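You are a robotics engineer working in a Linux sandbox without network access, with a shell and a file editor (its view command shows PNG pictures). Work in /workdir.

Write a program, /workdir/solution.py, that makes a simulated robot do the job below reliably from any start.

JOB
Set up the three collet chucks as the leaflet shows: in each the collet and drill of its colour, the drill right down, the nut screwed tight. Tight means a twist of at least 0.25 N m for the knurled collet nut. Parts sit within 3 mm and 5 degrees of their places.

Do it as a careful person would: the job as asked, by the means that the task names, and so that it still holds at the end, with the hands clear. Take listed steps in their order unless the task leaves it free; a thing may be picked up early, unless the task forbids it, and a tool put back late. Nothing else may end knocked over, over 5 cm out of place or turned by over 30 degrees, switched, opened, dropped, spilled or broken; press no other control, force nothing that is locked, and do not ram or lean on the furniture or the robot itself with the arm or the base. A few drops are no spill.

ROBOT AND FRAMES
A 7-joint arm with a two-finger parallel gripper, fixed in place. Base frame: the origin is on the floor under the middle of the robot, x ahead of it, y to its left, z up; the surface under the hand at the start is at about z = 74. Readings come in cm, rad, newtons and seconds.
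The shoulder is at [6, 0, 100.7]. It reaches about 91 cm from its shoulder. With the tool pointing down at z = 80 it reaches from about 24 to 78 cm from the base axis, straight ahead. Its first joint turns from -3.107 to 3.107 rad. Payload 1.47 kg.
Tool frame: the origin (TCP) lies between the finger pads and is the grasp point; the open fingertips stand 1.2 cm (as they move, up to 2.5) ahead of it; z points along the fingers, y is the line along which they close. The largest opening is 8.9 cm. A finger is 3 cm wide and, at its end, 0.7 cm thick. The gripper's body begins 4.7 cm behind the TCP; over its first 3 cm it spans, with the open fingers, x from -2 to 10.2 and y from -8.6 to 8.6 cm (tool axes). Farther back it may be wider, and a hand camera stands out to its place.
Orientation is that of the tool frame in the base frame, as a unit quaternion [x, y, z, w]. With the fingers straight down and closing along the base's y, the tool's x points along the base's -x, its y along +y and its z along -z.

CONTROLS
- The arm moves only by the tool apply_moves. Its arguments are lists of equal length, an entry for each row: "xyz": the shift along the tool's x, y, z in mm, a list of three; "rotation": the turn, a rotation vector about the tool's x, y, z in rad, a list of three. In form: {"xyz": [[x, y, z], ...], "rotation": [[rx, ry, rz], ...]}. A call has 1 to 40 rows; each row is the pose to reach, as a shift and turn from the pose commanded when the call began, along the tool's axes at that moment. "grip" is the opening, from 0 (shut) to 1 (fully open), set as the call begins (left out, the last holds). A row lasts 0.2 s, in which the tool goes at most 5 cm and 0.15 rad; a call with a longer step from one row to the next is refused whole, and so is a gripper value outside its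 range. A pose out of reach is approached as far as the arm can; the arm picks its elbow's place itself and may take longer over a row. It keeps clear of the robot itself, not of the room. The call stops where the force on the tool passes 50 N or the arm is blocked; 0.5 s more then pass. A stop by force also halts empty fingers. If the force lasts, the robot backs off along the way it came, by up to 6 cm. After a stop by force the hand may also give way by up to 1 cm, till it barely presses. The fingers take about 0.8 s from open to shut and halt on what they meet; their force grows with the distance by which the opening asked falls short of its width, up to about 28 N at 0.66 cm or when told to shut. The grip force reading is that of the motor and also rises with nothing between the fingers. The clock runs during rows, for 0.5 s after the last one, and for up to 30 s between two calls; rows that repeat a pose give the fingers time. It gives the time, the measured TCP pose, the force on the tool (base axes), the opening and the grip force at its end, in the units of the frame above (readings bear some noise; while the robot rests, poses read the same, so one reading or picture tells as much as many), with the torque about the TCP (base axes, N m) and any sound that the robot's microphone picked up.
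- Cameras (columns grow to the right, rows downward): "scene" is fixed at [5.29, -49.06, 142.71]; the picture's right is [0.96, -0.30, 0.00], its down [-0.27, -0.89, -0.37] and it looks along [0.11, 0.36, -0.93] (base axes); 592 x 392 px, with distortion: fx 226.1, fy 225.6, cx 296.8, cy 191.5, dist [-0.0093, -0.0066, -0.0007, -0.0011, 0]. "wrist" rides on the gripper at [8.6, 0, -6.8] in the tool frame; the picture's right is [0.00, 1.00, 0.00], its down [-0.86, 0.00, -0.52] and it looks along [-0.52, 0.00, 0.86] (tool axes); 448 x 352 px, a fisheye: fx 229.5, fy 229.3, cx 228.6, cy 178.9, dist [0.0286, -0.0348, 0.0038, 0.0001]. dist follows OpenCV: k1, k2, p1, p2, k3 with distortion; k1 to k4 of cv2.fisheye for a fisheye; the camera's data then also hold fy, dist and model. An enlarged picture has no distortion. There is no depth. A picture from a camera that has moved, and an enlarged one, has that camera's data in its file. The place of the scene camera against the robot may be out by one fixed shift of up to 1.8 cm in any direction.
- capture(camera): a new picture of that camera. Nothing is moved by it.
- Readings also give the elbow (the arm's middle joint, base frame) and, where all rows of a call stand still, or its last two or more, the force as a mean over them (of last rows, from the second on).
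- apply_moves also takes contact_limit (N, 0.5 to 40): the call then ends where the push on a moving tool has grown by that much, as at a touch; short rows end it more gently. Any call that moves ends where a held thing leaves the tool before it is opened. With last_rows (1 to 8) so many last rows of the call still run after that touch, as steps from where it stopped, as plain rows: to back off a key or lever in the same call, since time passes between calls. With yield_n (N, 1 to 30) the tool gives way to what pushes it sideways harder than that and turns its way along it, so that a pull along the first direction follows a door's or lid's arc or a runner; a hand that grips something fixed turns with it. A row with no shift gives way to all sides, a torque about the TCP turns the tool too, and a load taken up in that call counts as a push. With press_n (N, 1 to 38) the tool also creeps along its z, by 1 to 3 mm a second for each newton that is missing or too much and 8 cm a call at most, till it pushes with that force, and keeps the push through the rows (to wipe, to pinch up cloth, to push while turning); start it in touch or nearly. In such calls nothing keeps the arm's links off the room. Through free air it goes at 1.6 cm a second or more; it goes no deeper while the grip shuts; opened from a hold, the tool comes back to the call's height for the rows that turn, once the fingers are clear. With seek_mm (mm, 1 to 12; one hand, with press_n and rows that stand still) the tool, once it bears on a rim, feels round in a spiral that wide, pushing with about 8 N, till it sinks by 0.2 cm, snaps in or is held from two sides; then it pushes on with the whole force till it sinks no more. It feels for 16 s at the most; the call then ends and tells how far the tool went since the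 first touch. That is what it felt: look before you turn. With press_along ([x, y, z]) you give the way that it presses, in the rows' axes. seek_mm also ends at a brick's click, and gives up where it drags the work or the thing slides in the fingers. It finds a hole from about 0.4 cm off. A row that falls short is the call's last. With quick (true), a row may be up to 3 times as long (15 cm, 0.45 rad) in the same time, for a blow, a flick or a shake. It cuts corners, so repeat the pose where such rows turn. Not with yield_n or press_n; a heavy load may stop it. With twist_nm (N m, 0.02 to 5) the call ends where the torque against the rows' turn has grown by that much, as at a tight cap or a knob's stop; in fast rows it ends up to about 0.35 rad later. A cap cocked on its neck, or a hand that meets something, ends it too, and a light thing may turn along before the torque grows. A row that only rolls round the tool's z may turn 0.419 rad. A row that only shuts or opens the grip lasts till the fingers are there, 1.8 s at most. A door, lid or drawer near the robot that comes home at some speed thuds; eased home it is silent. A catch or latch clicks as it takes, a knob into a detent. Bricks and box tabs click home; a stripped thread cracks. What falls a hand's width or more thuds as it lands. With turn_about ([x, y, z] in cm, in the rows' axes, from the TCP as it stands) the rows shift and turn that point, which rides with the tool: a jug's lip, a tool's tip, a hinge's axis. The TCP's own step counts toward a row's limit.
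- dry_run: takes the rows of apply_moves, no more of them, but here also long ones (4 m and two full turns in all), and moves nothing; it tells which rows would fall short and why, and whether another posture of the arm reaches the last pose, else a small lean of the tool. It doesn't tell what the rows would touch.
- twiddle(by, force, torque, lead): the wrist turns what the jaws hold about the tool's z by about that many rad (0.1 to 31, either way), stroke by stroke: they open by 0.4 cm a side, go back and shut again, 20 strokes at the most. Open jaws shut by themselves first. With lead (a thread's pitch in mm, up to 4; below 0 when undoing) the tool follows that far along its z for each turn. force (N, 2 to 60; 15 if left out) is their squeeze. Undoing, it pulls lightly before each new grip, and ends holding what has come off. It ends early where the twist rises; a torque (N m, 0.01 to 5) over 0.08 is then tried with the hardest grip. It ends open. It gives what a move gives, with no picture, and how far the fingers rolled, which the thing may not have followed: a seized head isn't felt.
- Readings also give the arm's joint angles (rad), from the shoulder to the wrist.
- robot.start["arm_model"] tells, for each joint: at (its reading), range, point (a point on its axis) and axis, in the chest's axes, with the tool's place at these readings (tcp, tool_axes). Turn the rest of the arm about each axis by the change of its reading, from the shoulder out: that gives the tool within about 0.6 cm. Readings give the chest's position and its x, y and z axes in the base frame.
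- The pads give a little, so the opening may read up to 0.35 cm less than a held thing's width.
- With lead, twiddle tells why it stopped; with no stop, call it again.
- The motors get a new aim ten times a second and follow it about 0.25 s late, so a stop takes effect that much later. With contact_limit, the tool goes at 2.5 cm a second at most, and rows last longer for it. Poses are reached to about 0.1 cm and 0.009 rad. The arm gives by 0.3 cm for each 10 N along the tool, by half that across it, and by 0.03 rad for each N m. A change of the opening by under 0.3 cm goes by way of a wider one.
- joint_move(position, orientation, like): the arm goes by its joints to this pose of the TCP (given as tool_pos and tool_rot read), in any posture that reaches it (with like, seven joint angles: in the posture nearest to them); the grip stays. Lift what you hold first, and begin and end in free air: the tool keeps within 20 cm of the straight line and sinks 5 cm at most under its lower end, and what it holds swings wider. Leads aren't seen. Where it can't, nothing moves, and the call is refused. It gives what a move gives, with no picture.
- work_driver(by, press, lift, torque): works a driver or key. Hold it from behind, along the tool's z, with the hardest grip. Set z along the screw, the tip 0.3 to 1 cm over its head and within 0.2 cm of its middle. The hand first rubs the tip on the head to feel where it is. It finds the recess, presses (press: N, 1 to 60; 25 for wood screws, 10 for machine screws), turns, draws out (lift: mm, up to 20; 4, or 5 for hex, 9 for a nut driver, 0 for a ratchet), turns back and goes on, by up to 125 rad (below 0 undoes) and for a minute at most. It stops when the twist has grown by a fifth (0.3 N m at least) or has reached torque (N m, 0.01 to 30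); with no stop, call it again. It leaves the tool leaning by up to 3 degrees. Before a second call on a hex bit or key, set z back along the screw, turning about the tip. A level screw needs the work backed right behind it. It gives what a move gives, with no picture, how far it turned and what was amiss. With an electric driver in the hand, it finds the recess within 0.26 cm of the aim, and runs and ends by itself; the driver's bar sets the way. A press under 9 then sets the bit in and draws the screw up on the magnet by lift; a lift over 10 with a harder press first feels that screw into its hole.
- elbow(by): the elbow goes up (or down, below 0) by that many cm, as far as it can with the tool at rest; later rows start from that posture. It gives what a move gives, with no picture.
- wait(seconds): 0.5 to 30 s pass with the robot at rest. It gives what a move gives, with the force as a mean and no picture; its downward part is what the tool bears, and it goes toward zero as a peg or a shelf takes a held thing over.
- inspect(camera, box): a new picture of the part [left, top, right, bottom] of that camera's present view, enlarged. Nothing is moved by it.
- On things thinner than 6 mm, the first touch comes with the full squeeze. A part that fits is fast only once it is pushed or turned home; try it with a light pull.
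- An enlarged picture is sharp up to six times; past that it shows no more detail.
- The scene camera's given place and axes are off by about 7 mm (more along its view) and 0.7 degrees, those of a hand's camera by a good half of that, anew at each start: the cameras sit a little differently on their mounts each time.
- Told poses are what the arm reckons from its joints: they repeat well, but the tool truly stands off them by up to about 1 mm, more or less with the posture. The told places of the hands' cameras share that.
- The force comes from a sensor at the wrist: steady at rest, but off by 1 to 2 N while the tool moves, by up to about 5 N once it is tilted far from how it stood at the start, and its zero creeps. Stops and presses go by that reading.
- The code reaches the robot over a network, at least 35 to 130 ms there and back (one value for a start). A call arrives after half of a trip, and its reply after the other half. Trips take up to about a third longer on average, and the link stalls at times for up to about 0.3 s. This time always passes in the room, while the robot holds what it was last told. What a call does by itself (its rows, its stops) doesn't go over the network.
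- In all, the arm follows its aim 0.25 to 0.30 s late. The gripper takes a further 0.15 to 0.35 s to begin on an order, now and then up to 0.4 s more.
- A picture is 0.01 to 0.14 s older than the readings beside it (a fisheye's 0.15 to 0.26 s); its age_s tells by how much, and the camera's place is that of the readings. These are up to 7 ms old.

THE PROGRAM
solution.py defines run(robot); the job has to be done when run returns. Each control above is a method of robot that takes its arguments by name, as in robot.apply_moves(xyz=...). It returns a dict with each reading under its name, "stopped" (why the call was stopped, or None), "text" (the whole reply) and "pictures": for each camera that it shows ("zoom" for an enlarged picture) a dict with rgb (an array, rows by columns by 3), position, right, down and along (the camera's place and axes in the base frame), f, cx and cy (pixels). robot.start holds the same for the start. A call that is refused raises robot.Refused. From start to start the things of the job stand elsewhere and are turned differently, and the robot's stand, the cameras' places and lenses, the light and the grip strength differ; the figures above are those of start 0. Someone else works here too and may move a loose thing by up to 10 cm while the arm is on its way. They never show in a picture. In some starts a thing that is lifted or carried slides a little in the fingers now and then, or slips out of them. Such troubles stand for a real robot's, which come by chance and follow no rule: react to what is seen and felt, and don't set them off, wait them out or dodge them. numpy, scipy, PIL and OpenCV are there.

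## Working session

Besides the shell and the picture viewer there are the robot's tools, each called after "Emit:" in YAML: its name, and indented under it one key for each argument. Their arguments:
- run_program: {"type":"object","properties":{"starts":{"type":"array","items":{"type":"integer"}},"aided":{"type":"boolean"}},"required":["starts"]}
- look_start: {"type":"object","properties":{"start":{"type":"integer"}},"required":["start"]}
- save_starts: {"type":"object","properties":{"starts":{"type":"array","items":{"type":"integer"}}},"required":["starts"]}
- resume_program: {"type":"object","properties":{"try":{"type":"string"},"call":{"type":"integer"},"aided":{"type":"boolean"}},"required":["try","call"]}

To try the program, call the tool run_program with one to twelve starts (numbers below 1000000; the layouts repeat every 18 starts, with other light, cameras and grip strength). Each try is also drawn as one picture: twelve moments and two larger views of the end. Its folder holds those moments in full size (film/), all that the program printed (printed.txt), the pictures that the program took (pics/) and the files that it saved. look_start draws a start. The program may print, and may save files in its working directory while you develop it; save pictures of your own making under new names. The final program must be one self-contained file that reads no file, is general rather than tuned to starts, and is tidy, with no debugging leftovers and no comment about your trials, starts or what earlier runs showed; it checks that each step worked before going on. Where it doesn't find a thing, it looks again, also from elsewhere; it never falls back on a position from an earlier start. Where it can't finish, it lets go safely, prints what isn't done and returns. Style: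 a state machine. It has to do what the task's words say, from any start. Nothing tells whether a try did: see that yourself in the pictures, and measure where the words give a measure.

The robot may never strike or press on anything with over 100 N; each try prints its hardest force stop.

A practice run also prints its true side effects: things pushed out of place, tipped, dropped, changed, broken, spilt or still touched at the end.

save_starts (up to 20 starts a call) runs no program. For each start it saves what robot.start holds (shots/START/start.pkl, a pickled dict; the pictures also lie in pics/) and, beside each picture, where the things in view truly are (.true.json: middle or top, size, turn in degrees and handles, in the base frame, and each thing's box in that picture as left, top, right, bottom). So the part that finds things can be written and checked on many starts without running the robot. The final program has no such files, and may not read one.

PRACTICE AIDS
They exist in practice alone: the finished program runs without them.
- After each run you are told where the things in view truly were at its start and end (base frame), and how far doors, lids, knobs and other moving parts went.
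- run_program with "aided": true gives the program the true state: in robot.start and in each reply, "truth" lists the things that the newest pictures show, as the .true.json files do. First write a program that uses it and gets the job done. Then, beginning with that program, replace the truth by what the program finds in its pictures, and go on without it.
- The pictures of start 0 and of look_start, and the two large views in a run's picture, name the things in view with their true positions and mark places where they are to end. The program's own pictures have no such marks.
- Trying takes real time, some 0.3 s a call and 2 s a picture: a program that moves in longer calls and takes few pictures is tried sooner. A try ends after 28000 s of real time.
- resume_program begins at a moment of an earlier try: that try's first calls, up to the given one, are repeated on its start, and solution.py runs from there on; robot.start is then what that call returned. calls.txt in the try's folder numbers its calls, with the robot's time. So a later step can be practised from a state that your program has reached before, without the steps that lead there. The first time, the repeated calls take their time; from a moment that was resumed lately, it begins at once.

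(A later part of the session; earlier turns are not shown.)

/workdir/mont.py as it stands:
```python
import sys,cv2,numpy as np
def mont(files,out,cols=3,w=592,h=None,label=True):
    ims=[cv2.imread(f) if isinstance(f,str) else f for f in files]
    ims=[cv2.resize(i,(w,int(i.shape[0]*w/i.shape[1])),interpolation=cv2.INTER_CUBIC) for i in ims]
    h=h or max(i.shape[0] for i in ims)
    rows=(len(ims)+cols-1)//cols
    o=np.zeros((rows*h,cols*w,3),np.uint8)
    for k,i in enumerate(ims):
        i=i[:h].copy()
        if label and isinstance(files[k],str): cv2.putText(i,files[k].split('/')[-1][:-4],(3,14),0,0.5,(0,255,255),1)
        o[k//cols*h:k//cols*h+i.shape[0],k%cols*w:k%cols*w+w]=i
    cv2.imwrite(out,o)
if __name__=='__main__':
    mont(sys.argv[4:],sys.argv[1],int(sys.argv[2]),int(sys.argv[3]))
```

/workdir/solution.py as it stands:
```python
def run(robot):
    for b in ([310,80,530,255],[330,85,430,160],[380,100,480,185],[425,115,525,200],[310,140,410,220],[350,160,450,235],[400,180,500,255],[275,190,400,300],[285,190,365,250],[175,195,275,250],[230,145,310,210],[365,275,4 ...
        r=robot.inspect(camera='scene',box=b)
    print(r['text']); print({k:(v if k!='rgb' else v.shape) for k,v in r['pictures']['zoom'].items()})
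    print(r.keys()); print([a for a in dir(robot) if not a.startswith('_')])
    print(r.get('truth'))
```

View /workdir/pics/m.png

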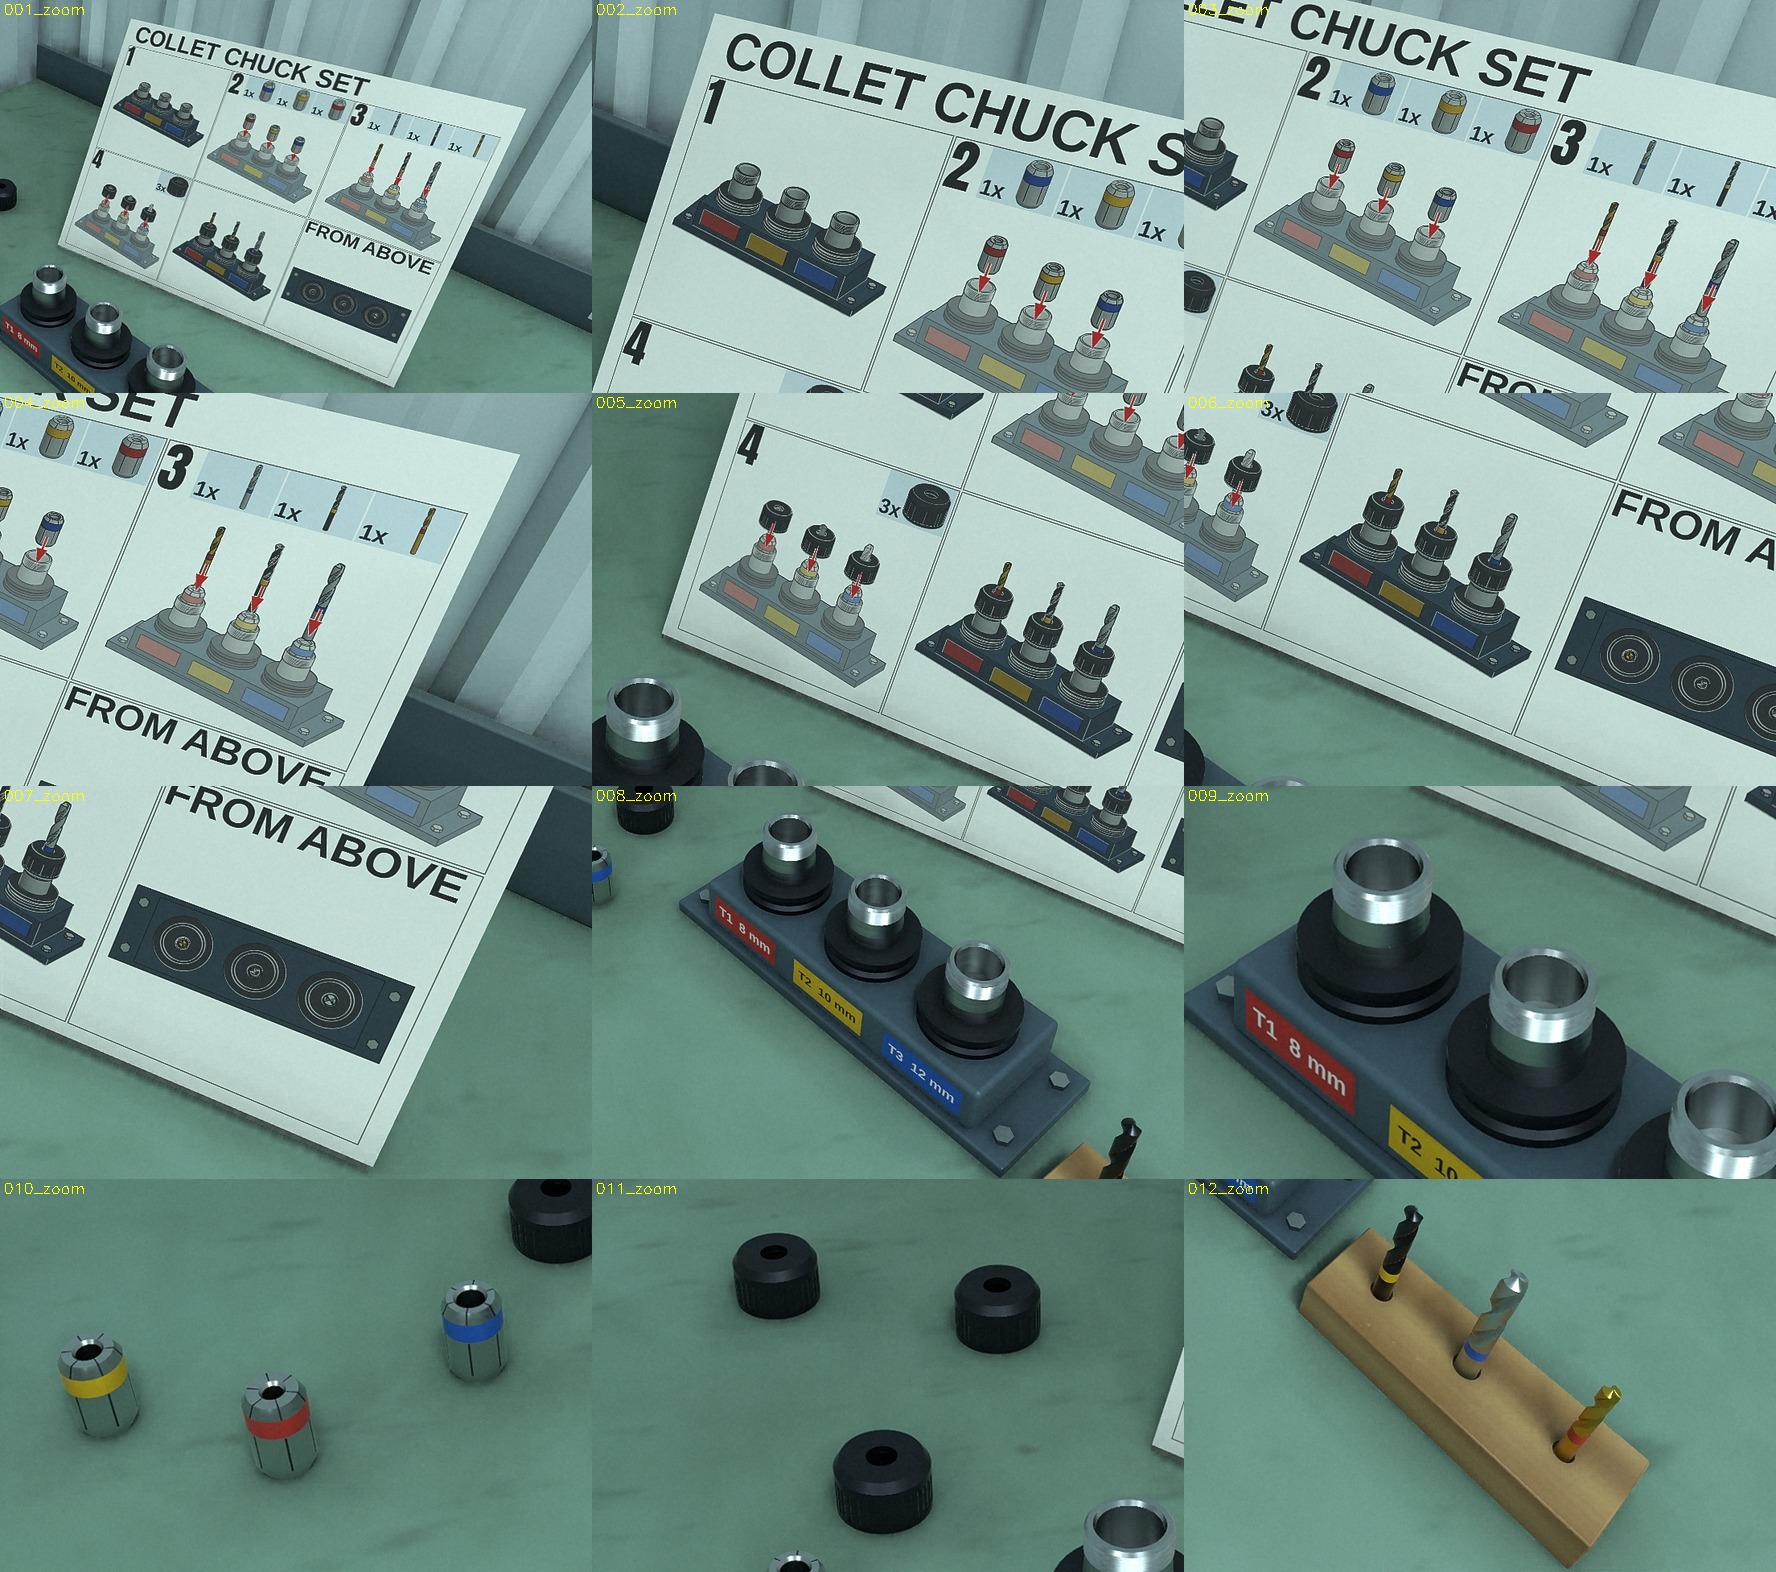

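View /workdir/runs/003_start16/film.png

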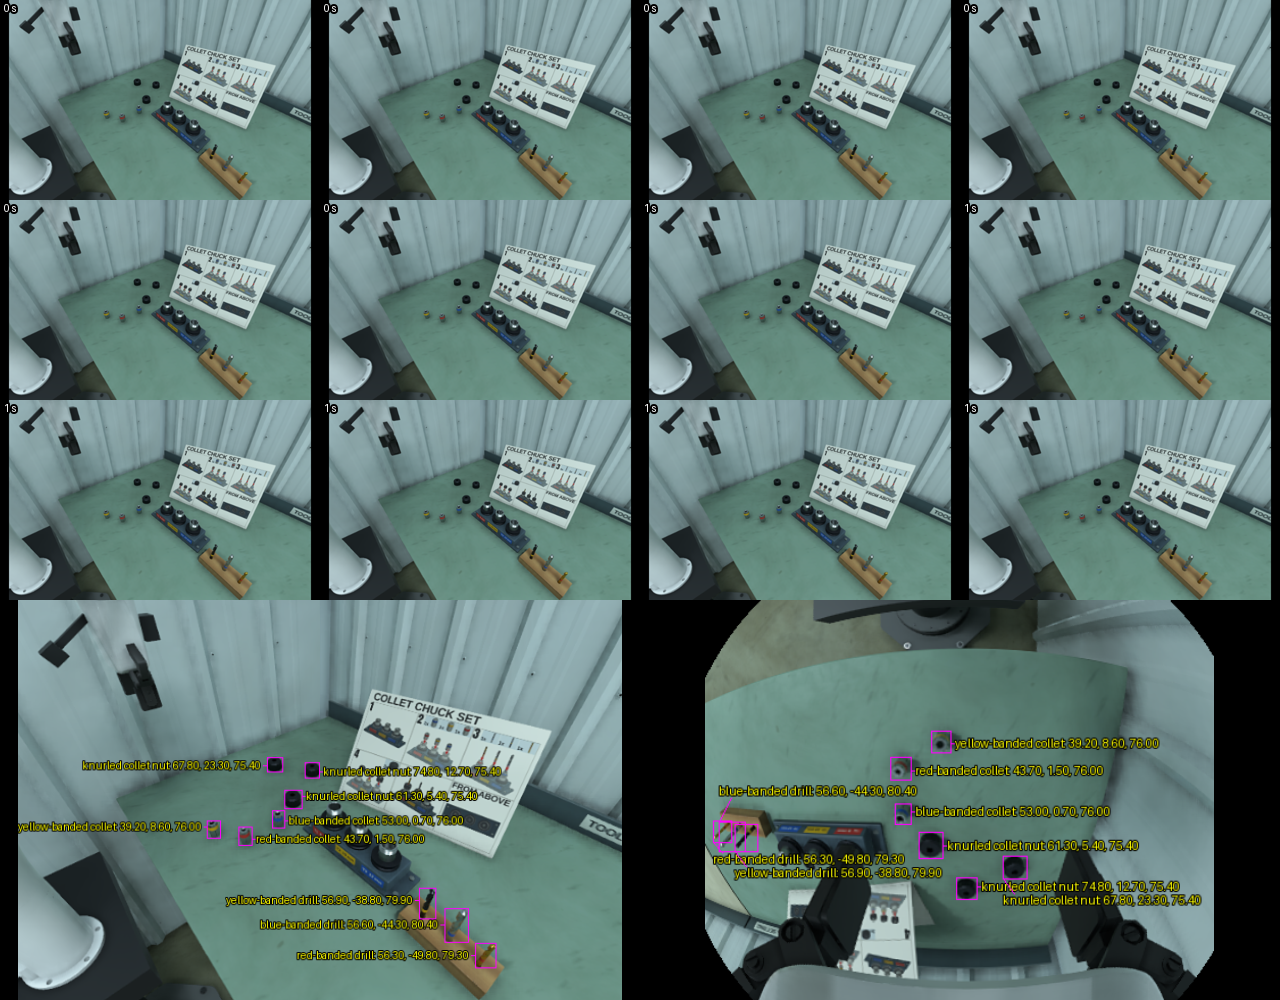

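```bash
cd /workdir; cat > base.py <<'E'
import numpy as np, time, pickle
from scipy.spatial.transform import Rotation as Rot
def frame(yaw,tilt=0.0):
    """yaw: bearing of tool x (camera side). tilt>0: fingers swing toward the camera side"""
    R=np.array([[1,0,0],[0,-1,0],[0,0,-1.]])
    return Rot.from_euler('z',yaw).as_matrix()@R@Rot.from_euler('y',tilt).as_matrix()
class Arm:
    def __init__(s,robot):
        s.r=robot; s.note(robot.start); s.log=[]
    def note(s,r):
        s.last=r
        if 'tool_pos' in r:
            s.p=np.array(r['tool_pos'])*10; s.R=Rot.from_quat(r['tool_rot']).as_matrix(); s.q=np.array(r['joint angles']); s.f=np.array(r['contact_force']); s.w=r['width']*10
        return r
    def move(s,p=None,R=None,step=40,hold=0,turn=0.14,**kw):
        p=s.p if p is None else np.array(p,float); R=s.R if R is None else R
        d=s.R.T@(p-s.p); rv=Rot.from_matrix(s.R.T@R).as_rotvec()
        n=int(max(1,np.ceil(np.linalg.norm(d)/step),np.ceil(np.linalg.norm(rv)/turn)))
        u=list(np.arange(1,n+1)/n)+[1]*hold
        t=time.time()
        r=s.note(s.r.apply_moves(xyz=[(d*k).tolist() for k in u],rotation=[(rv*k).tolist() for k in u],**kw))
        print('move t=%.1f'%r['t'],s.p,'err',np.round(s.p-p,2),np.round(Rot.from_matrix(s.R@R.T).as_rotvec(),4),'F',r['contact_force'],'T',r['torque'],'w',r['width'],r['grasp_force'],r['stopped'],kw or '', s.extra(r))
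        return r
    def extra(s,r):
        known=('t:','tool_pos','tool_rot','contact_force','torque:','width','grasp_force','joint angles','elbow:','chest')
        return [l for l in r['text'].split('\n') if not l.startswith(known)] or ''
    def jump(s,p,R,like=None):
        kw={} if like is None else dict(like=list(like))
        r=s.note(s.r.joint_move(position=(np.array(p)/10).tolist(),orientation=Rot.from_matrix(R).as_quat().tolist(),**kw))
        print('jump t=%.1f'%r['t'],s.p,np.round(s.p-p,2),s.q,r['stopped'],s.extra(r))
        return r
    def pix(s,P):
        w=s.r.start['pictures']['wrist'] if 'wrist' in s.r.start.get('pictures',{}) else dict(f=229.5,fy=229.3,cx=228.6,cy=178.9,dist=[0.0286,-0.0348,0.0038,0.0001])
        v=s.R.T@(np.array(P)-s.p)-[86,0,-68]
        c=np.array([[0,1,0],[-.856,0,-.517],[-.517,0,.856]])@v
        r=np.hypot(c[0],c[1]); th=np.arctan2(r,c[2]); k=w['dist']
        td=th*(1+k[0]*th**2+k[1]*th**4+k[2]*th**6+k[3]*th**8)
        return np.array([w['cx']+w['f']*td*c[0]/r,w['cy']+w['fy']*td*c[1]/r]),np.linalg.norm(v)
    def zoom(s,P,half,tag=''):
        (u,v),d=s.pix(P); h=max(229.5*np.arctan(half/d),29.4); w=h*448/352
        b=[max(0,u-w),max(0,v-h),min(448,u+w),min(352,v+h)]
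        r=s.r.inspect(camera='wrist',box=[int(round(x)) for x in b])
        s.log.append(dict(tag=tag,pic=r['pictures']['zoom'],p=s.p,R=s.R,q=s.q,w=s.w,truth=r.get('truth'),box=b))
        return r
    def cap(s,cam='wrist',tag=''):
        r=s.r.capture(camera=cam)
        s.log.append(dict(tag=tag,pic=r['pictures'][cam],p=s.p,R=s.R,q=s.q,w=s.w,truth=r.get('truth')))
        return r
    def szoom(s,P,half,tag=''):
        if not hasattr(s,'sc'): s.sc=s.r.start['pictures'].get('scene') or s.r.capture(camera='scene')['pictures']['scene']
        c=s.sc; v=np.array(P)/10-c['position']; z=v@c['along']
        u=c['cx']+c['f']*(v@c['right'])/z; vv=c['cy']+c['f']*(v@c['down'])/z
        h=max(c['f']*half/10/z,33); w=h*592/392
        b=[max(0,u-w),max(0,vv-h),min(592,u+w),min(392,vv+h)]
        r=s.r.inspect(camera='scene',box=[int(round(x)) for x in b])
        s.log.append(dict(tag=tag,pic=r['pictures']['zoom'],p=s.p,R=s.R,q=s.q,w=s.w,truth=r.get('truth'),box=b))
        return r
    def save(s): pickle.dump(s.log,open('log.pkl','wb'))
def truth(r,name): return [t for t in r['truth'] if t['name']==name]
E
cat base.py > solution.py; cat >> solution.py <<'E'
def run(robot):
    a=Arm(robot)
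    t=time.time()
    r=a.move(a.p+[0,-50,0]); print(r.keys(), r['pictures'].keys(), time.time()-t)
    C=np.array([555,-165,830.])
    a.jump([450,-150,1050],frame(-1.9),like=[-0.3,0,0,1.5,0,1.5,1.5])
    r=a.cap(); print(r.keys(),r['text'])
    for yaw in (-2.9,-1.9,-0.3,1.3,2.3):
        R=frame(yaw)
        a.move(C+[0,0,110]+R[:,0]*30,R)
        a.move(C+[0,0,110]+R[:,0]*30,R)
        print(a.q)
        a.cap(); r=a.zoom(C,60); print(r['text'],{k:v for k,v in r['pictures']['zoom'].items() if k!='rgb'})
        a.szoom(a.p+[0,0,50],110)
    a.move(grip=0.5,hold=5);a.szoom(a.p+[0,0,30],70);a.cap()
    a.move(grip=0.0,hold=5);a.szoom(a.p+[0,0,30],70);a.cap()
    r=robot.dry_run(xyz=[[0,0,0],[-400,0,0]],rotation=[[0,0,0]]*2); print(r)
    a.save()
E
```

```text
(no output)
```

Emit:
run_program:
  starts: [16]
  aided: true

```text
start 16: the program ran to its end; ended at 28 s after 35 calls; force stops 0; side effects: none; picture: runs/004_start16/film.png
truly, at the start (base frame, cm): red-banded collet middle [43.7, 1.5, 76.0], turned -138.0 degrees; red-banded drill middle [56.3, -49.8, 79.3], turned -93.0 degrees; yellow-banded collet middle [39.2, 8.6, 76.0], turned -4.0 degrees; yellow-banded drill middle [56.9, -38.8, 79.9], turned -93.0 degrees; blue-banded collet middle [53.0, 0.7, 76.0], turned -164.0 degrees; blue-banded drill middle [56.6, -44.3, 80.4], turned -93.0 degrees; knurled collet nut middle [61.3, 5.4, 75.4], turned -72.0 degrees; knurled collet nut middle [74.8, 12.7, 75.4], turned 15.0 degrees; knurled collet nut middle [67.8, 23.3, 75.4], turned 117.0 degrees
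truly, at the end (base frame, cm): red-banded collet middle [43.7, 1.5, 76.0], turned -138.0 degrees; red-banded drill middle [56.3, -49.8, 79.3], turned -93.0 degrees; yellow-banded collet middle [39.2, 8.6, 76.0], turned -4.0 degrees; yellow-banded drill middle [56.9, -38.8, 79.9], turned -93.0 degrees; blue-banded collet middle [53.0, 0.7, 76.0], turned -164.0 degrees; blue-banded drill middle [56.6, -44.3, 80.4], turned -93.0 degrees; knurled collet nut middle [61.3, 5.4, 75.4], turned -72.0 degrees; knurled collet nut middle [74.8, 12.7, 75.4], turned 15.0 degrees; knurled collet nut middle [67.8, 23.3, 75.4], turned 117.0 degrees; drill stand middle [56.6, -44.3, 75.6], turned -93.0 degrees; leaflet middle [87.5, -18.8, 87.3], turned -77.0 degrees
y([ 7.471e-01,  6.647e-01, -3.000e-04]), 'down': array([ 0.57  , -0.6403,  0.515 ]), 'along': array([ 0.3422, -0.3849, -0.8572]), 'f': 594.2, 'cx': 224.1, 'cy': 200.3, 'age_s': 0.199}
move t=25.9 [ 535.  -142.8  939.5] err [0. 0. 0.] [0. 0. 0.] F [0.1, 0.2, -0.1] T [-0.04, 0.02, 0.01] w 4.4 0.1 None {'grip': 0.5} ['mean force: [0.06, 0.14, -0.11]', "joints allow a turn about the tool's z of: [5.585, -0.524]"]
move t=28.3 [ 535.  -142.8  939.5] err [0. 0. 0.] [0. 0. 0.] F [0.1, 0.1, -0.1] T [-0.03, 0.02, 0.01] w 0.0 22.8 None {'grip': 0.0} ['mean force: [0.07, 0.1, -0.16]', "joints allow a turn about the tool's z of: [5.585, -0.524]"]
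{'stopped': None, 'text': 'would fall short: row 2 (row 2: the arm is stretched; short by 17.2 cm and 0.0 rad; no clear posture reaches the last pose from here)', 'would fall short': 'row 2 (row 2: the arm is stretched; short by 17.2 cm and 0.0 rad; no clear posture reaches the last pose from here)', 'truth': [{'name': 'red-banded collet', 'centre': [43.7, 1.5, 76.0], 'size': [2.6, 2.6, 4.1], 'yaw': -138.0, 'tilt': 0, 'foot_top_z': [74.0, 78.1]}, {'name': 'red-banded drill', 'centre': [56.3, -49.8, 79.3], 'size': [0.8, 0.8, 9.4], 'yaw': -93.0, 'tilt': 0, 'foot_top_z': [74.6, 84.0]}, {'name': 'yellow-banded collet', 'centre': [39.2, 8.6, 76.0], 'size': [2.6, 2.6, 4.1], 'yaw': -4.0, 'tilt': 0, 'foot_top_z': [74.0, 78.1]}, {'name': 'yellow-banded drill', 'centre': [56.9, -38.8, 79.9], 'size': [1.0, 1.0, 10.6], 'yaw': -93.0, 'tilt': 0, 'foot_top_z': [74.6, 85.2]}, {'name': 'blue-banded collet', 'centre': [53.0, 0.7, 76.0], 'size': [2.6, 2.6, 4.1], 'yaw': -164.0, 'tilt': 0, 'foot_top_z': [74.0, 78.1]}, {'name': 'blue-banded drill', 'centre': [56.6, -44.3, 80.4], 'size': [1.2, 1.2, 11.6], 'yaw': -93.0, 'tilt': 0, 'foot_top_z': [74.6, 86.2]}, {'name': 'knurled collet nut', 'centre': [61.3, 5.4, 75.4], 'size': [4.6, 4.6, 2.9], 'yaw': -72.0, 'tilt': 0, 'foot_top_z': [74.0, 76.9]}, {'name': 'knurled collet nut', 'centre': [74.8, 12.7, 75.4], 'size': [4.6, 4.6, 2.9], 'yaw': 15.0, 'tilt': 0, 'foot_top_z': [74.0, 76.9]}, {'name': 'knurled collet nut', 'centre': [67.8, 23.3, 75.4], 'size': [4.6, 4.6, 2.9], 'yaw': 117.0, 'tilt': 0, 'foot_top_z': [74.0, 76.9]}, {'name': 'drill stand', 'centre': [56.6, -44.3, 75.6], 'size': [17.0, 6.0, 3.2], 'yaw': -93.0, 'tilt': 0, 'foot_top_z': [74.0, 77.2]}, {'name': 'leaflet', 'centre': [87.5, -18.8, 87.3], 'size': [42.0, 19.3, 26.5], 'yaw': -77.0, 'tilt':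 0, 'foot_top_z': [74.0, 100.5]}], 'pictures': {}}
```

```bash
cd /workdir; cut -c1-330 runs/004_start16/printed.txt | head -28; ls runs/004_start16 runs/004_start16/pics | tr '\n' ' '; cat > lm.py <<'E'
import sys,pickle,cv2
from mont import mont
L=pickle.load(open(sys.argv[1]+'/log.pkl','rb'))
idx=eval(sys.argv[4]) if len(sys.argv)>4 else range(len(L))
ims=[]
for i in idx:
    if i>=len(L): break
    im=L[i]['pic']['rgb'][...,::-1].copy(); cv2.putText(im,'%d %s'%(i,L[i].get('tag','')),(3,14),0,0.5,(0,255,255),1); ims.append(im)
mont(ims,'pics/m.png',int(sys.argv[2]),int(sys.argv[3])); print(len(L))
E
python3 lm.py runs/004_start16 4 448 "[0,1,2,3,4,5,6,8,9,11,12,14,15,16,18,19]"
```

```text
move t=1.0 [ 351.6   73.7 1094.1] err [-0.6  0.2 -0.6] [ 0.002  0.002 -0.   ] F [-0.3, -0.2, 0.2] T [0.02, -0.02, 0.0] w 8.88 0.0 None  ["joints allow a turn about the tool's z of: [6.283, -1.745]"]
dict_keys(['stopped', 'text', 't', 'tool_pos', 'tool_rot', 'contact_force', 'torque', 'width', 'grasp_force', 'joint angles', 'elbow', "joints allow a turn about the tool's z of", 'chest position', 'chest axes', 'truth', 'pictures']) dict_keys([]) 0.45321202278137207
jump t=6.2 [ 450.  -150.2 1050.1] [ 0.  -0.2  0.1] [-0.44  -0.208  0.065  2.023  0.014  1.328  1.524] None 
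dict_keys(['stopped', 'text', 'taken', 'truth', 'pictures']) taken
move t=8.4 [ 526.5 -171.5  940.6] err [0.63 0.68 0.6 ] [-0.0002  0.002   0.0029] F [-0.3, 0.3, -0.1] T [-0.05, -0.05, 0.0] w 8.88 0.0 None  ["joints allow a turn about the tool's z of: [0.524, -5.585]"]
move t=9.2 [ 525.6 -172.5  939.5] err [-0.27 -0.32 -0.5 ] [-0.0002  0.002   0.0051] F [-0.1, 0.0, 0.1] T [-0.01, 0.0, 0.0] w 8.88 0.0 None  ["joints allow a turn about the tool's z of: [0.524, -5.585]"]
[-0.445  0.117  0.094  1.983 -0.014  1.044  2.552]
2.59 times; it has an f, cx and cy of its own {'position': array([ 44.19, -19.35, 100.8 ]), 'right': array([-2.443e-01,  9.697e-01, -3.000e-04]), 'down': array([0.8312, 0.2094, 0.5152]), 'along': array([ 0.4996,  0.1257, -0.8571]), 'f': 594.2, 'cx': 224.1, 'cy': 198.8, 'age_s': 0.186}
move t=11.5 [ 545.2 -194.1  940.2] err [-0.1  -0.71  0.2 ] [-0.0009 -0.0056 -0.0018] F [-0.2, -0.4, 0.1] T [0.04, -0.02, 0.0] w 8.88 0.1 None  ["joints allow a turn about the tool's z of: [1.571, -4.712]"]
move t=12.3 [ 545.4 -192.3  940.3] err [0.1  1.09 0.3 ] [-0.0009 -0.0056 -0.0062] F [0.0, 0.0, 0.1] T [0.0, 0.0, 0.0] w 8.88 0.1 None  ["joints allow a turn about the tool's z of: [1.571, -4.712]"]
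[-0.583  0.197  0.222  1.883 -0.049  1.063  1.562]
2.59 times; it has an f, cx and cy of its own {'position': array([ 51.68, -27.37, 100.88]), 'right': array([-0.9447,  0.328 , -0.0037]), 'down': array([0.2789, 0.809 , 0.5174]), 'along': array([ 0.1727,  0.4877, -0.8558]), 'f': 595.1, 'cx': 221.1, 'cy': 204.5, 'age_s': 0.182}
move t=15.4 [ 583.4 -174.4  939.4] err [-0.26 -0.53 -0.6 ] [-0.0014  0.0043  0.0049] F [0.0, -0.2, 0.0] T [0.03, 0.0, 0.0] w 8.88 0.1 None  ["joints allow a turn about the tool's z of: [3.142, -3.665]"]
move t=16.2 [ 584.2 -173.7  939.5] err [ 0.54  0.17 -0.5 ] [0.0006 0.004  0.0009] F [0.0, 0.0, 0.0] T [-0.01, 0.0, 0.0] w 8.88 0.0 None  ["joints allow a turn about the tool's z of: [3.142, -3.665]"]
[-0.642  0.318  0.367  1.738 -0.126  1.114  0.065]
2.59 times; it has an f, cx and cy of its own {'position': array([ 66.73, -19.9 , 100.76]), 'right': array([-2.937e-01, -9.560e-01,  4.000e-04]), 'down': array([-0.816 ,  0.2509,  0.5209]), 'along': array([-0.498 ,  0.1526, -0.8536]), 'f': 594.2, 'cx': 224.1, 'cy': 200.3, 'age_s': 0.183}
move t=19.3 [ 562.5 -135.7  940. ] err [-0.52  0.39  0.  ] [ 0.0044  0.0008 -0.003 ] F [-0.1, 0.0, 0.2] T [-0.01, -0.01, 0.01] w 8.88 0.1 None  ["joints allow a turn about the tool's z of: [4.538, -2.094]"]
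move t=20.1 [ 563.4 -136.3  940.3] err [ 0.38 -0.21  0.3 ] [-0.0036 -0.0052  0.0042] F [-0.1, 0.2, -0.1] T [-0.03, -0.01, 0.0] w 8.88 0.2 None  ["joints allow a turn about the tool's z of: [4.538, -2.094]"]
[-0.82   0.227  0.602  1.885 -0.148  1.066 -1.463]
2.59 times; it has an f, cx and cy of its own {'position': array([ 58.59,  -5.25, 100.87]), 'right': array([ 0.9648, -0.263 ,  0.0054]), 'down': array([-0.2276, -0.8245,  0.5181]), 'along': array([-0.1318, -0.5011, -0.8553]), 'f': 595.1, 'cx': 227.2, 'cy': 203.2, 'age_s': 0.206}
move t=22.4 [ 535.2 -142.4  940.5] err [0.19 0.23 0.5 ] [0.0008 0.0018 0.0011] F [-0.2, 0.1, 0.0] T [-0.03, -0.02, 0.0] w 8.88 0.0 None  ["joints allow a turn about the tool's z of: [5.585, -0.524]"]
move t=23.1 [ 535.  -142.8  939.5] err [-0.01 -0.17 -0.5 ] [ 0.0008  0.0018 -0.0034] F [0.0, 0.1, -0.1] T [-0.02, 0.0, 0.01] w 8.88 0.2 None  ["joints allow a turn about the tool's z of: [5.585, -0.524]"]
[-0.932  0.145  0.67   1.984 -0.103  1.049 -2.513]
2.59 times; it has an f, cx and cy of its own {'position': array([ 47.78,  -7.82, 100.8 ]), 'right': array([ 7.471e-01,  6.647e-01, -3.000e-04]), 'down': array([ 0.57  , -0.6403,  0.515 ]), 'along': array([ 0.3422, -0.3849, -0.8572]), 'f': 594.2, 'cx': 224.1, 'cy': 200.3, 'age_s': 0.199}
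move t=25.9 [ 535.  -142.8  939.5] err [0. 0. 0.] [0. 0. 0.] F [0.1, 0.2, -0.1] T [-0.04, 0.02, 0.01] w 4.4 0.1 None {'grip': 0.5} ['mean force: [0.06, 0.14, -0.11]', "joints allow a turn about the tool's z of: [5.585, -0.524]"]
move t=28.3 [ 535.  -142.8  939.5] err [0. 0. 0.] [0. 0. 0.] F [0.1, 0.1, -0.1] T [-0.03, 0.02, 0.01] w 0.0 22.8 None {'grip': 0.0} ['mean force: [0.07, 0.1, -0.16]', "joints allow a turn about the tool's z of: [5.585, -0.524]"]
{'stopped': None, 'text': 'would fall short: row 2 (row 2: the arm is stretched; short by 17.2 cm and 0.0 rad; no clear posture reaches the last pose from here)', 'would fall short': 'row 2 (row 2: the arm is stretched; short by 17.2 cm and 0.0 rad; no clear posture reaches the last pose from here)', 'truth': [{'name': 'red-band
runs/004_start16: calls.txt film film.png log.pkl pics printed.txt solution.py  runs/004_start16/pics: 000_scene.json 000_scene.png 000_wrist.json 000_wrist.png 004_wrist.json 004_wrist.png 007_wrist.json 007_wrist.png 008_zoom.json 008_zoom.png 009_zoom.json 009_zoom.png 013_wrist.json 013_wrist.png 014_zoom.json 014_zoom.png 015_zoom.json 015_zoom.png 018_wrist.json 018_wrist.png 019_zoom.json 019_zoom.png 020_zoom.json 020_zoom.png 024_wrist.json 024_wrist.png 025_zoom.json 025_zoom.png 026_zoom.json 026_zoom.png 029_wrist.json 029_wrist.png 030_zoom.json 030_zoom.png 031_zoom.json 031_zoom.png 034_zoom.json 034_zoom.png 035_wrist.json 035_wrist.png 037_zoom.json 037_zoom.png 038_wrist.json 038_wrist.png 20
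```

View /workdir/pics/m.png

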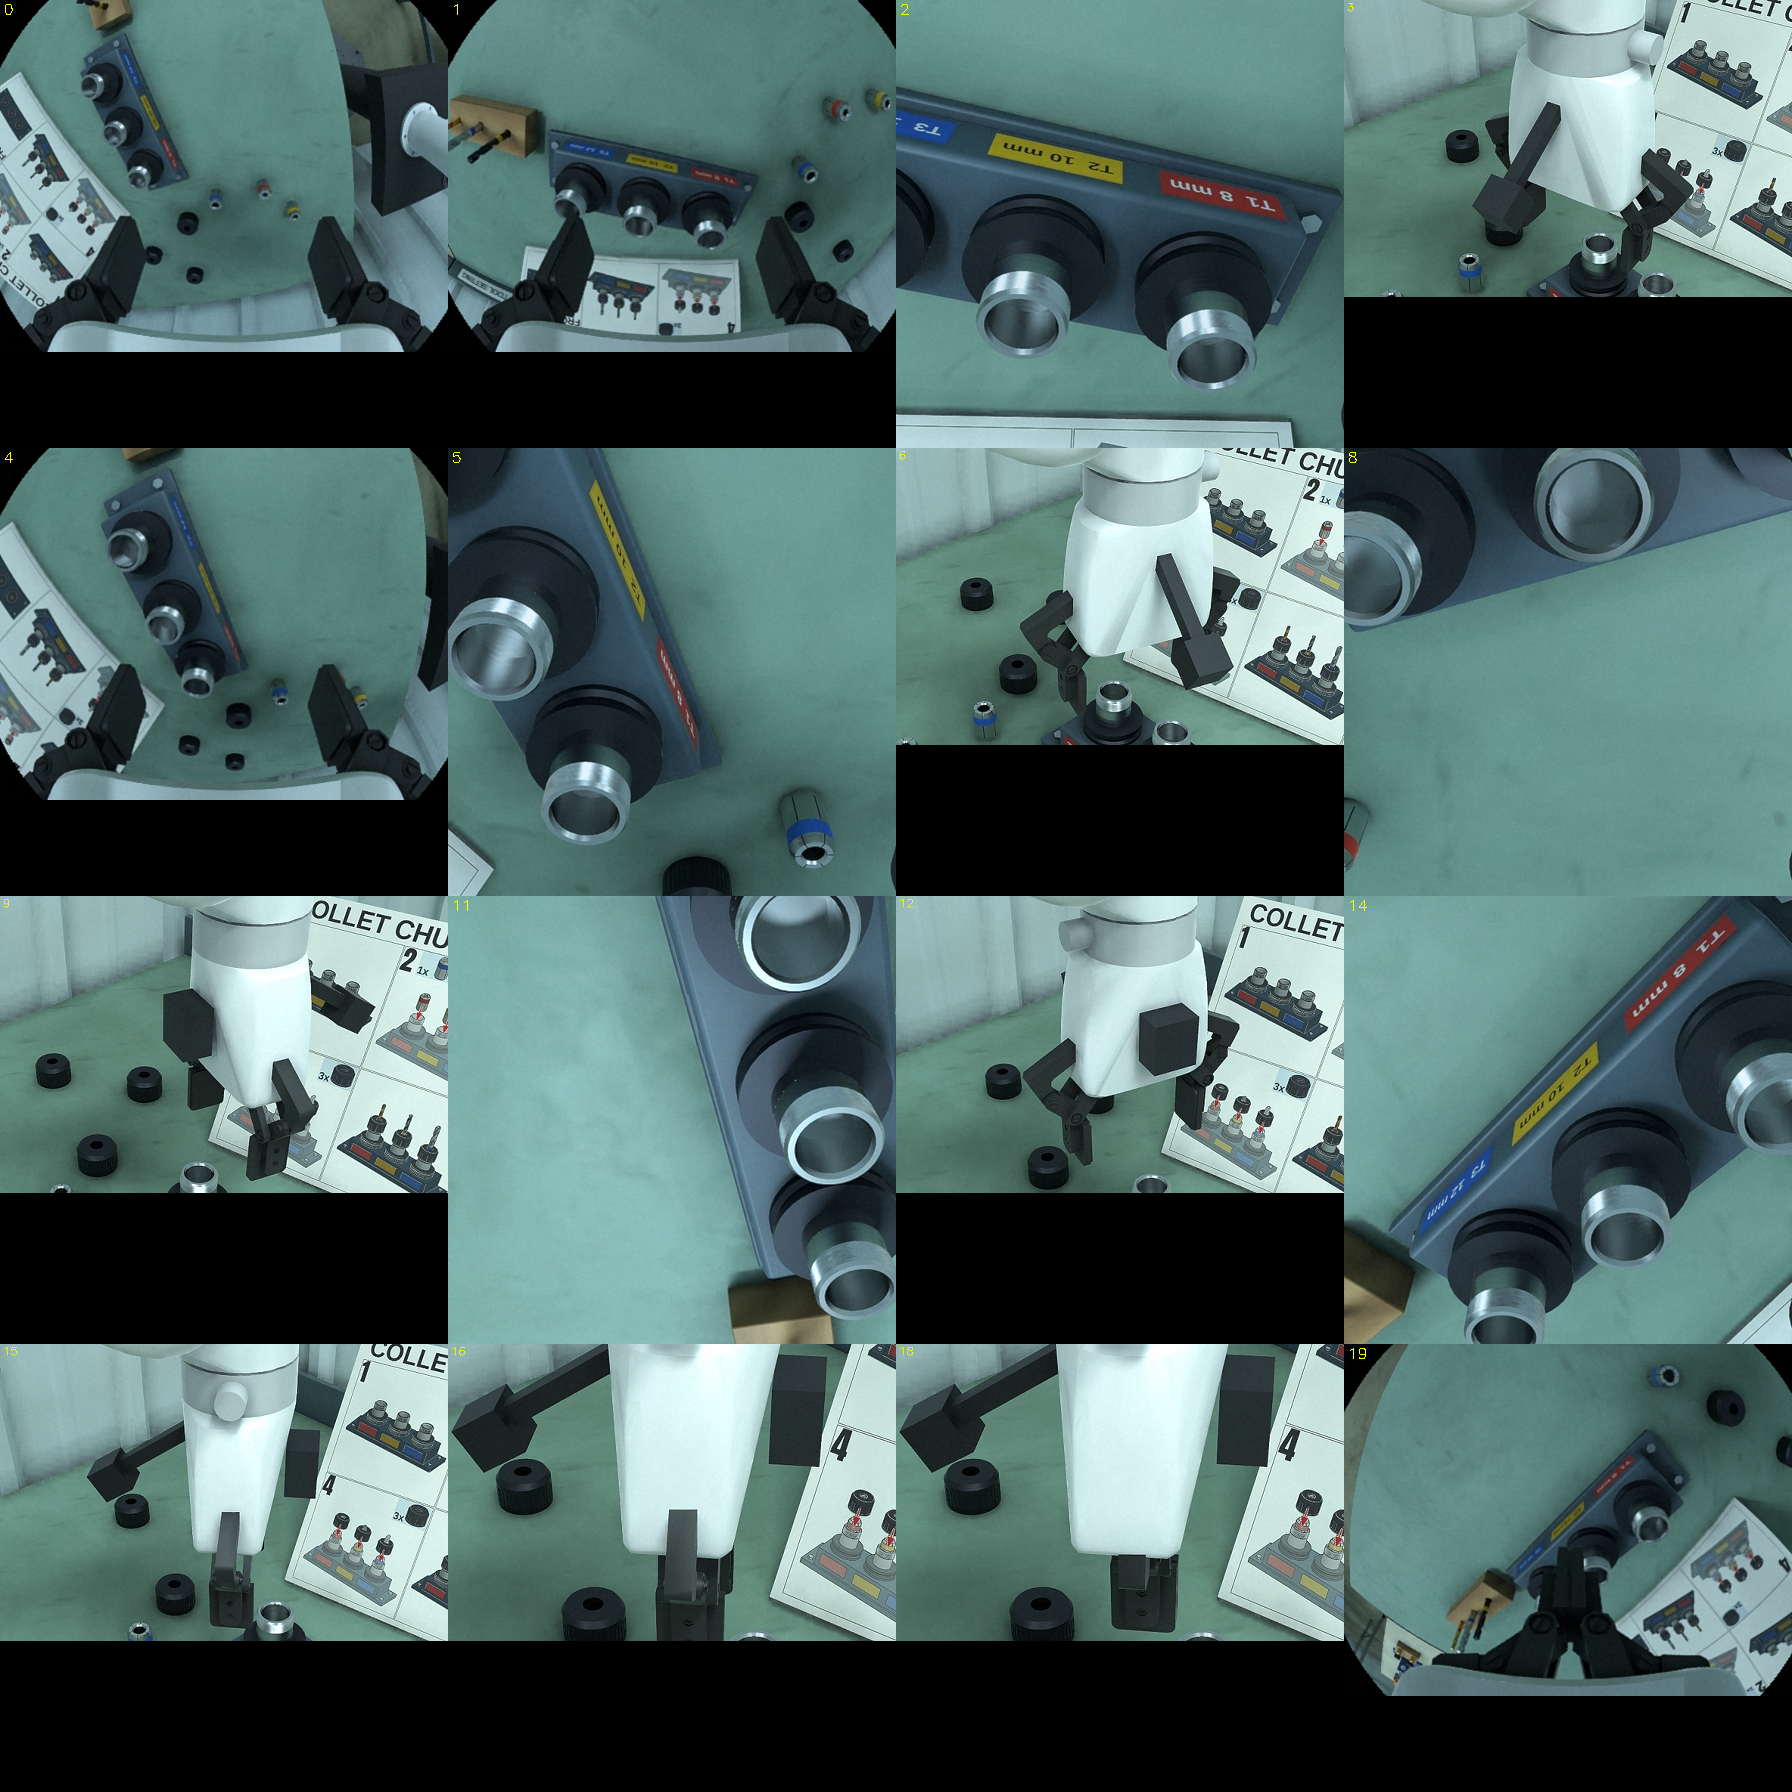

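```bash
cd /workdir; cat > tri.py <<'E'
import pickle,numpy as np
def ray(c,u,v):
    d=c['along']+c['right']*(u-c['cx'])/c['f']+c['down']*(v-c['cy'])/c.get('fy',c['f']); return c['position']*10,d/np.linalg.norm(d)
def tri(obs):
    A=np.zeros((3,3));b=np.zeros(3);R=[ray(*o) for o in obs]
    for o,d in R:
        M=np.eye(3)-np.outer(d,d);A+=M;b+=M@o
    P=np.linalg.solve(A,b); return P.round(1),[round(float(np.linalg.norm(np.cross(P-o,d))),1) for o,d in R]
E
python3 -c "
from tri import *
L=pickle.load(open('runs/004_start16/log.pkl','rb'));P=[l['pic'] for l in L]
print(tri([(P[2],127,315),(P[5],48,204),(P[11],384,241),(P[14],282,334)]))
print(tri([(P[2],316,350),(P[5],137,360),(P[8],251,56),(P[11],350,36)]))
for l in L:
    c=l['pic']
    if c['position'][2]<120: print((l['R'].T@(c['position']*10-l['p'])).round(2),(l['R'].T@c['along']).round(4),l.get('box'),c['f'],c['cx'],c['cy'],c['rgb'].shape)
for i in range(18):
    d=pickle.load(open(f'shots/{i}/start.pkl','rb'));w=d['pictures']['wrist'];print(w['f'],w['fy'],w['cx'],w['cy'],w['dist'],d['arm_model']['range'][6]) if i%6==0 else 0
"

```

```text
(array([ 610.4, -191.1,  827.1]), [0.6, 1.3, 0.9, 0.4])
(array([ 605.9, -135.5,  835.1]), [20.3, 14.5, 55.1, 25.8])
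[ 8.624e+01  4.000e-02 -6.866e+01] [-5.175e-01  3.000e-04  8.557e-01] None 229.5 228.6 178.9 (352, 448, 3)
[ 8.633e+01  7.000e-02 -6.833e+01] [-5.169e-01 -5.000e-04  8.561e-01] None 229.5 228.6 178.9 (352, 448, 3)
[ 86.43   0.09 -68.33] [-5.169e-01 -3.000e-04  8.561e-01] [np.float64(148.21823982028786), np.float64(124.37126113714231), np.float64(309.12361779946394), np.float64(250.7969152636378)] 594.2 224.1 198.8 (448, 448, 3)
[ 86.21  -0.17 -68.58] [-0.5166  0.0022  0.8563] None 229.5 228.6 178.9 (352, 448, 3)
[ 86.21  -0.17 -68.58] [-0.5166  0.0022  0.8563] [np.float64(148.65708528180372), np.float64(122.23118142908015), np.float64(309.70402200958563), np.float64(248.7680602866231)] 595.1 221.1 204.5 (448, 448, 3)
[ 86.6   -0.27 -68.44] [-5.175e-01  4.000e-04  8.558e-01] None 229.5 228.6 178.9 (352, 448, 3)
[ 86.6   -0.27 -68.44] [-5.175e-01  4.000e-04  8.557e-01] [np.float64(148.34040217942612), np.float64(123.75135676777506), np.float64(309.34433949456223), np.float64(250.2544503725249)] 594.2 224.1 200.3 (448, 448, 3)
[ 8.663e+01  4.000e-02 -6.858e+01] [-5.163e-01 -2.000e-04  8.564e-01] None 229.5 228.6 178.9 (352, 448, 3)
[ 8.663e+01  4.000e-02 -6.858e+01] [-5.164e-01 -2.000e-04  8.564e-01] [np.float64(146.95233966286187), np.float64(123.11060740149998), np.float64(307.65167575794123), np.float64(249.37437147620517)] 595.1 227.2 203.2 (448, 448, 3)
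[ 8.641e+01  4.000e-02 -6.834e+01] [-0.5166  0.0012  0.8563] None 229.5 228.6 178.9 (352, 448, 3)
[ 8.641e+01  4.000e-02 -6.834e+01] [-0.5166  0.0012  0.8563] [np.float64(148.39393054653124), np.float64(123.86146938277585), np.float64(309.48533496792413), np.float64(250.43328714244166)] 594.2 224.1 200.3 (448, 448, 3)
[ 8.641e+01  4.000e-02 -6.834e+01] [-0.5167  0.0012  0.8563] None 229.5 228.6 178.9 (352, 448, 3)
[ 8.641e+01  4.000e-02 -6.834e+01] [-0.5167  0.0011  0.8563] None 229.5 228.6 178.9 (352, 448, 3)
229.5 229.3 228.6 178.9 [ 0.0286 -0.0348  0.0038  0.0001] [-3.05433, 3.05433]
229.5 229.3 228.6 178.9 [ 0.0286 -0.0348  0.0038  0.0001] [-3.05433, 3.05433]
229.5 229.3 228.6 178.9 [ 0.0286 -0.0348  0.0038  0.0001] [-3.05433, 3.05433]
```

```bash
cd /workdir; cat > chk.py <<'E'
import pickle,numpy as np,cv2,json
D={0:[(424,263),(417,291),(407,323)],1:[(813-592,243),(835-592,255),(861-592,269)],2:[(1477-1184,260),(1451-1184,280),(1423-1184,301)],3:[(446,590-392),(451,614-392),(458,643-392)],4:[(946-592,662-392),(925-592,683-392),(900-592,706-392)],5:[(1463-1184,699-392),(1433-1184,718-392),(1399-1184,738-392)],6:[(288,974-784),(317,994-784),(350,1017-784)],7:[(1011-592,963-784),(1013-592,982-784),(1015-592,1003-784)],8:[(1498-1184,933-784),(1511-1184,948-784),(1526-1184,964-784)],9:[(281,184),(308,194),(338,205)],10:[(885-592,181),(900-592,201),(917-592,224)],11:[(1442-1184,228),(1464-1184,243),(1488-1184,261)],12:[(374,538-392),(374,568-392),(373,603-392)],13:[(871-592,581-392),(893-592,594-392),(916-592,610-392)],14:[(1544-1184,576-392),(1558-1184,592-392),(1573-1184,611-392)],15:[(163,1009-784),(180,1017-784),(199,1027-784)],16:[(901-592,986-784),(925-592,1004-784),(953-592,1023-784)],17:[(1388-1184,1097-784),(1405-1184,1106-784),(1423-1184,1116-784)]}
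out={}
for i in range(18):
    c=pickle.load(open(f'shots/{i}/start.pkl','rb'))['pictures']['scene']
    K=np.array([[c['f'],0,c['cx']],[0,c['fy'],c['cy']],[0,0,1]])
    n=cv2.undistortPoints(np.array(D[i],float)[:,None],K,np.array(c['dist']))[:,0]
    d=c['along']+n[:,:1]*c['right']+n[:,1:]*c['down']
    P=c['position']+d*((82.7-c['position'][2])/d[:,2:])
    out[i]=P*10
    T=json.load(open(f'shots/{i}/pics/000_scene.true.json'))['things']
    e=P[2,:2]-P[0,:2];L=np.linalg.norm(e);e/=L;nrm=np.array([-e[1],e[0]])
    rr=lambda k:[round(float(np.hypot(t['centre'][0]-6,t['centre'][1]))) for t in T if t['name'].endswith(k)]
    print(i,c['model'],P[1,:2].round(1),'pitch %.1f'%(L/2),'yaw %.0f'%np.degrees(np.arctan2(e[1],e[0])),'reach chuck',np.hypot(P[:,0]-6,P[:,1]).round(0),'col',rr('collet'),'dr',rr('drill'),'nut',rr('nut'))
pickle.dump(out,open('chucks_rough.pkl','wb'))
E
python3 chk.py
```

```text
0 radial [ 32.8 -59.8] pitch 7.5 yaw -134 reach chuck [63. 66. 69.] col [52, 59, 55] dr [72, 62, 67] nut [74, 67, 68]
1 radial [ 61.7 -19.4] pitch 8.1 yaw -90 reach chuck [57. 59. 62.] col [52, 61, 53] dr [73, 62, 67] nut [67, 68, 63]
2 radial [ 33.3 -53.1] pitch 7.8 yaw -134 reach chuck [58. 60. 63.] col [38, 55, 35] dr [82, 72, 77] nut [56, 58, 69]
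3 radial [ 60.  -18.7] pitch 7.6 yaw -91 reach chuck [55. 57. 60.] col [58, 44, 47] dr [69, 63, 66] nut [63, 71, 73]
4 radial [ 29.9 -57.1] pitch 7.6 yaw -134 reach chuck [59. 62. 65.] col [46, 51, 46] dr [80, 74, 76] nut [53, 64, 59]
5 radial [ 30.5 -54.9] pitch 7.7 yaw -137 reach chuck [58. 60. 63.] col [53, 67, 49] dr [73, 63, 68] nut [60, 61, 77]
6 radial [ 38.1 -55.8] pitch 7.9 yaw -135 reach chuck [63. 64. 67.] col [55, 50, 60] dr [71, 63, 67] nut [62, 68, 76]
7 radial [60.7 -0.6] pitch 7.8 yaw -89 reach chuck [55. 55. 55.] col [52, 51, 51] dr [60, 55, 57] nut [65, 69, 82]
8 radial [ 60.3 -11.8] pitch 7.4 yaw -89 reach chuck [54. 56. 58.] col [60, 40, 46] dr [78, 69, 73] nut [60, 73, 68]
9 radial [ 62.5 -18.4] pitch 8.0 yaw -92 reach chuck [58. 59. 62.] col [44, 60, 47] dr [74, 64, 69] nut [61, 73, 80]
10 radial [ 62.1 -16.4] pitch 8.4 yaw -87 reach chuck [56. 58. 62.] col [65, 58, 43] dr [80, 72, 76] nut [66, 77, 66]
11 radial [ 36.6 -49.8] pitch 7.7 yaw -135 reach chuck [57. 58. 61.] col [62, 54, 47] dr [78, 69, 74] nut [64, 75, 69]
12 radial [ 31.8 -57.1] pitch 7.8 yaw -135 reach chuck [60. 63. 66.] col [44, 52, 62] dr [80, 69, 74] nut [69, 69, 70]
13 radial [60.1 -9.5] pitch 7.6 yaw -88 reach chuck [54. 55. 57.] col [54, 55, 36] dr [67, 66, 66] nut [65, 68, 74]
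14 radial [60.5 -8.5] pitch 7.3 yaw -85 reach chuck [54. 55. 57.] col [55, 48, 42] dr [54, 55, 55] nut [70, 62, 72]
15 radial [62.2  2.2] pitch 7.3 yaw -88 reach chuck [57. 56. 56.] col [45, 44, 68] dr [52, 51, 51] nut [72, 60, 68]
16 radial [ 59.7 -21.2] pitch 7.6 yaw -91 reach chuck [56. 58. 61.] col [38, 34, 47] dr [71, 64, 67] nut [56, 70, 66]
17 radial [60.6  1. ] pitch 7.9 yaw -90 reach chuck [55. 55. 55.] col [51, 63, 64] dr [76, 67, 71] nut [71, 81, 70]
```

Emit:
save_starts:
  starts: [18,19,20,21,22,23,24,25,26,27,28,29,30,31,32,33,34,35]

```text
shots/18: start.pkl, pics/000_scene.true.json, pics/000_wrist.true.json
shots/19: start.pkl, pics/000_scene.true.json, pics/000_wrist.true.json
shots/20: start.pkl, pics/000_scene.true.json, pics/000_wrist.true.json
shots/21: start.pkl, pics/000_scene.true.json, pics/000_wrist.true.json
shots/22: start.pkl, pics/000_scene.true.json, pics/000_wrist.true.json
shots/23: start.pkl, pics/000_scene.true.json, pics/000_wrist.true.json
shots/24: start.pkl, pics/000_scene.true.json, pics/000_wrist.true.json
shots/25: start.pkl, pics/000_scene.true.json, pics/000_wrist.true.json
shots/26: start.pkl, pics/000_scene.true.json, pics/000_wrist.true.json
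shots/27: start.pkl, pics/000_scene.true.json, pics/000_wrist.true.json
shots/28: start.pkl, pics/000_scene.true.json, pics/000_wrist.true.json
shots/29: start.pkl, pics/000_scene.true.json, pics/000_wrist.true.json
shots/30: start.pkl, pics/000_scene.true.json, pics/000_wrist.true.json
shots/31: start.pkl, pics/000_scene.true.json, pics/000_wrist.true.json
shots/32: start.pkl, pics/000_scene.true.json, pics/000_wrist.true.json
shots/33: start.pkl, pics/000_scene.true.json, pics/000_wrist.true.json
shots/34: start.pkl, pics/000_scene.true.json, pics/000_wrist.true.json
shots/35: start.pkl, pics/000_scene.true.json, pics/000_wrist.true.json
```

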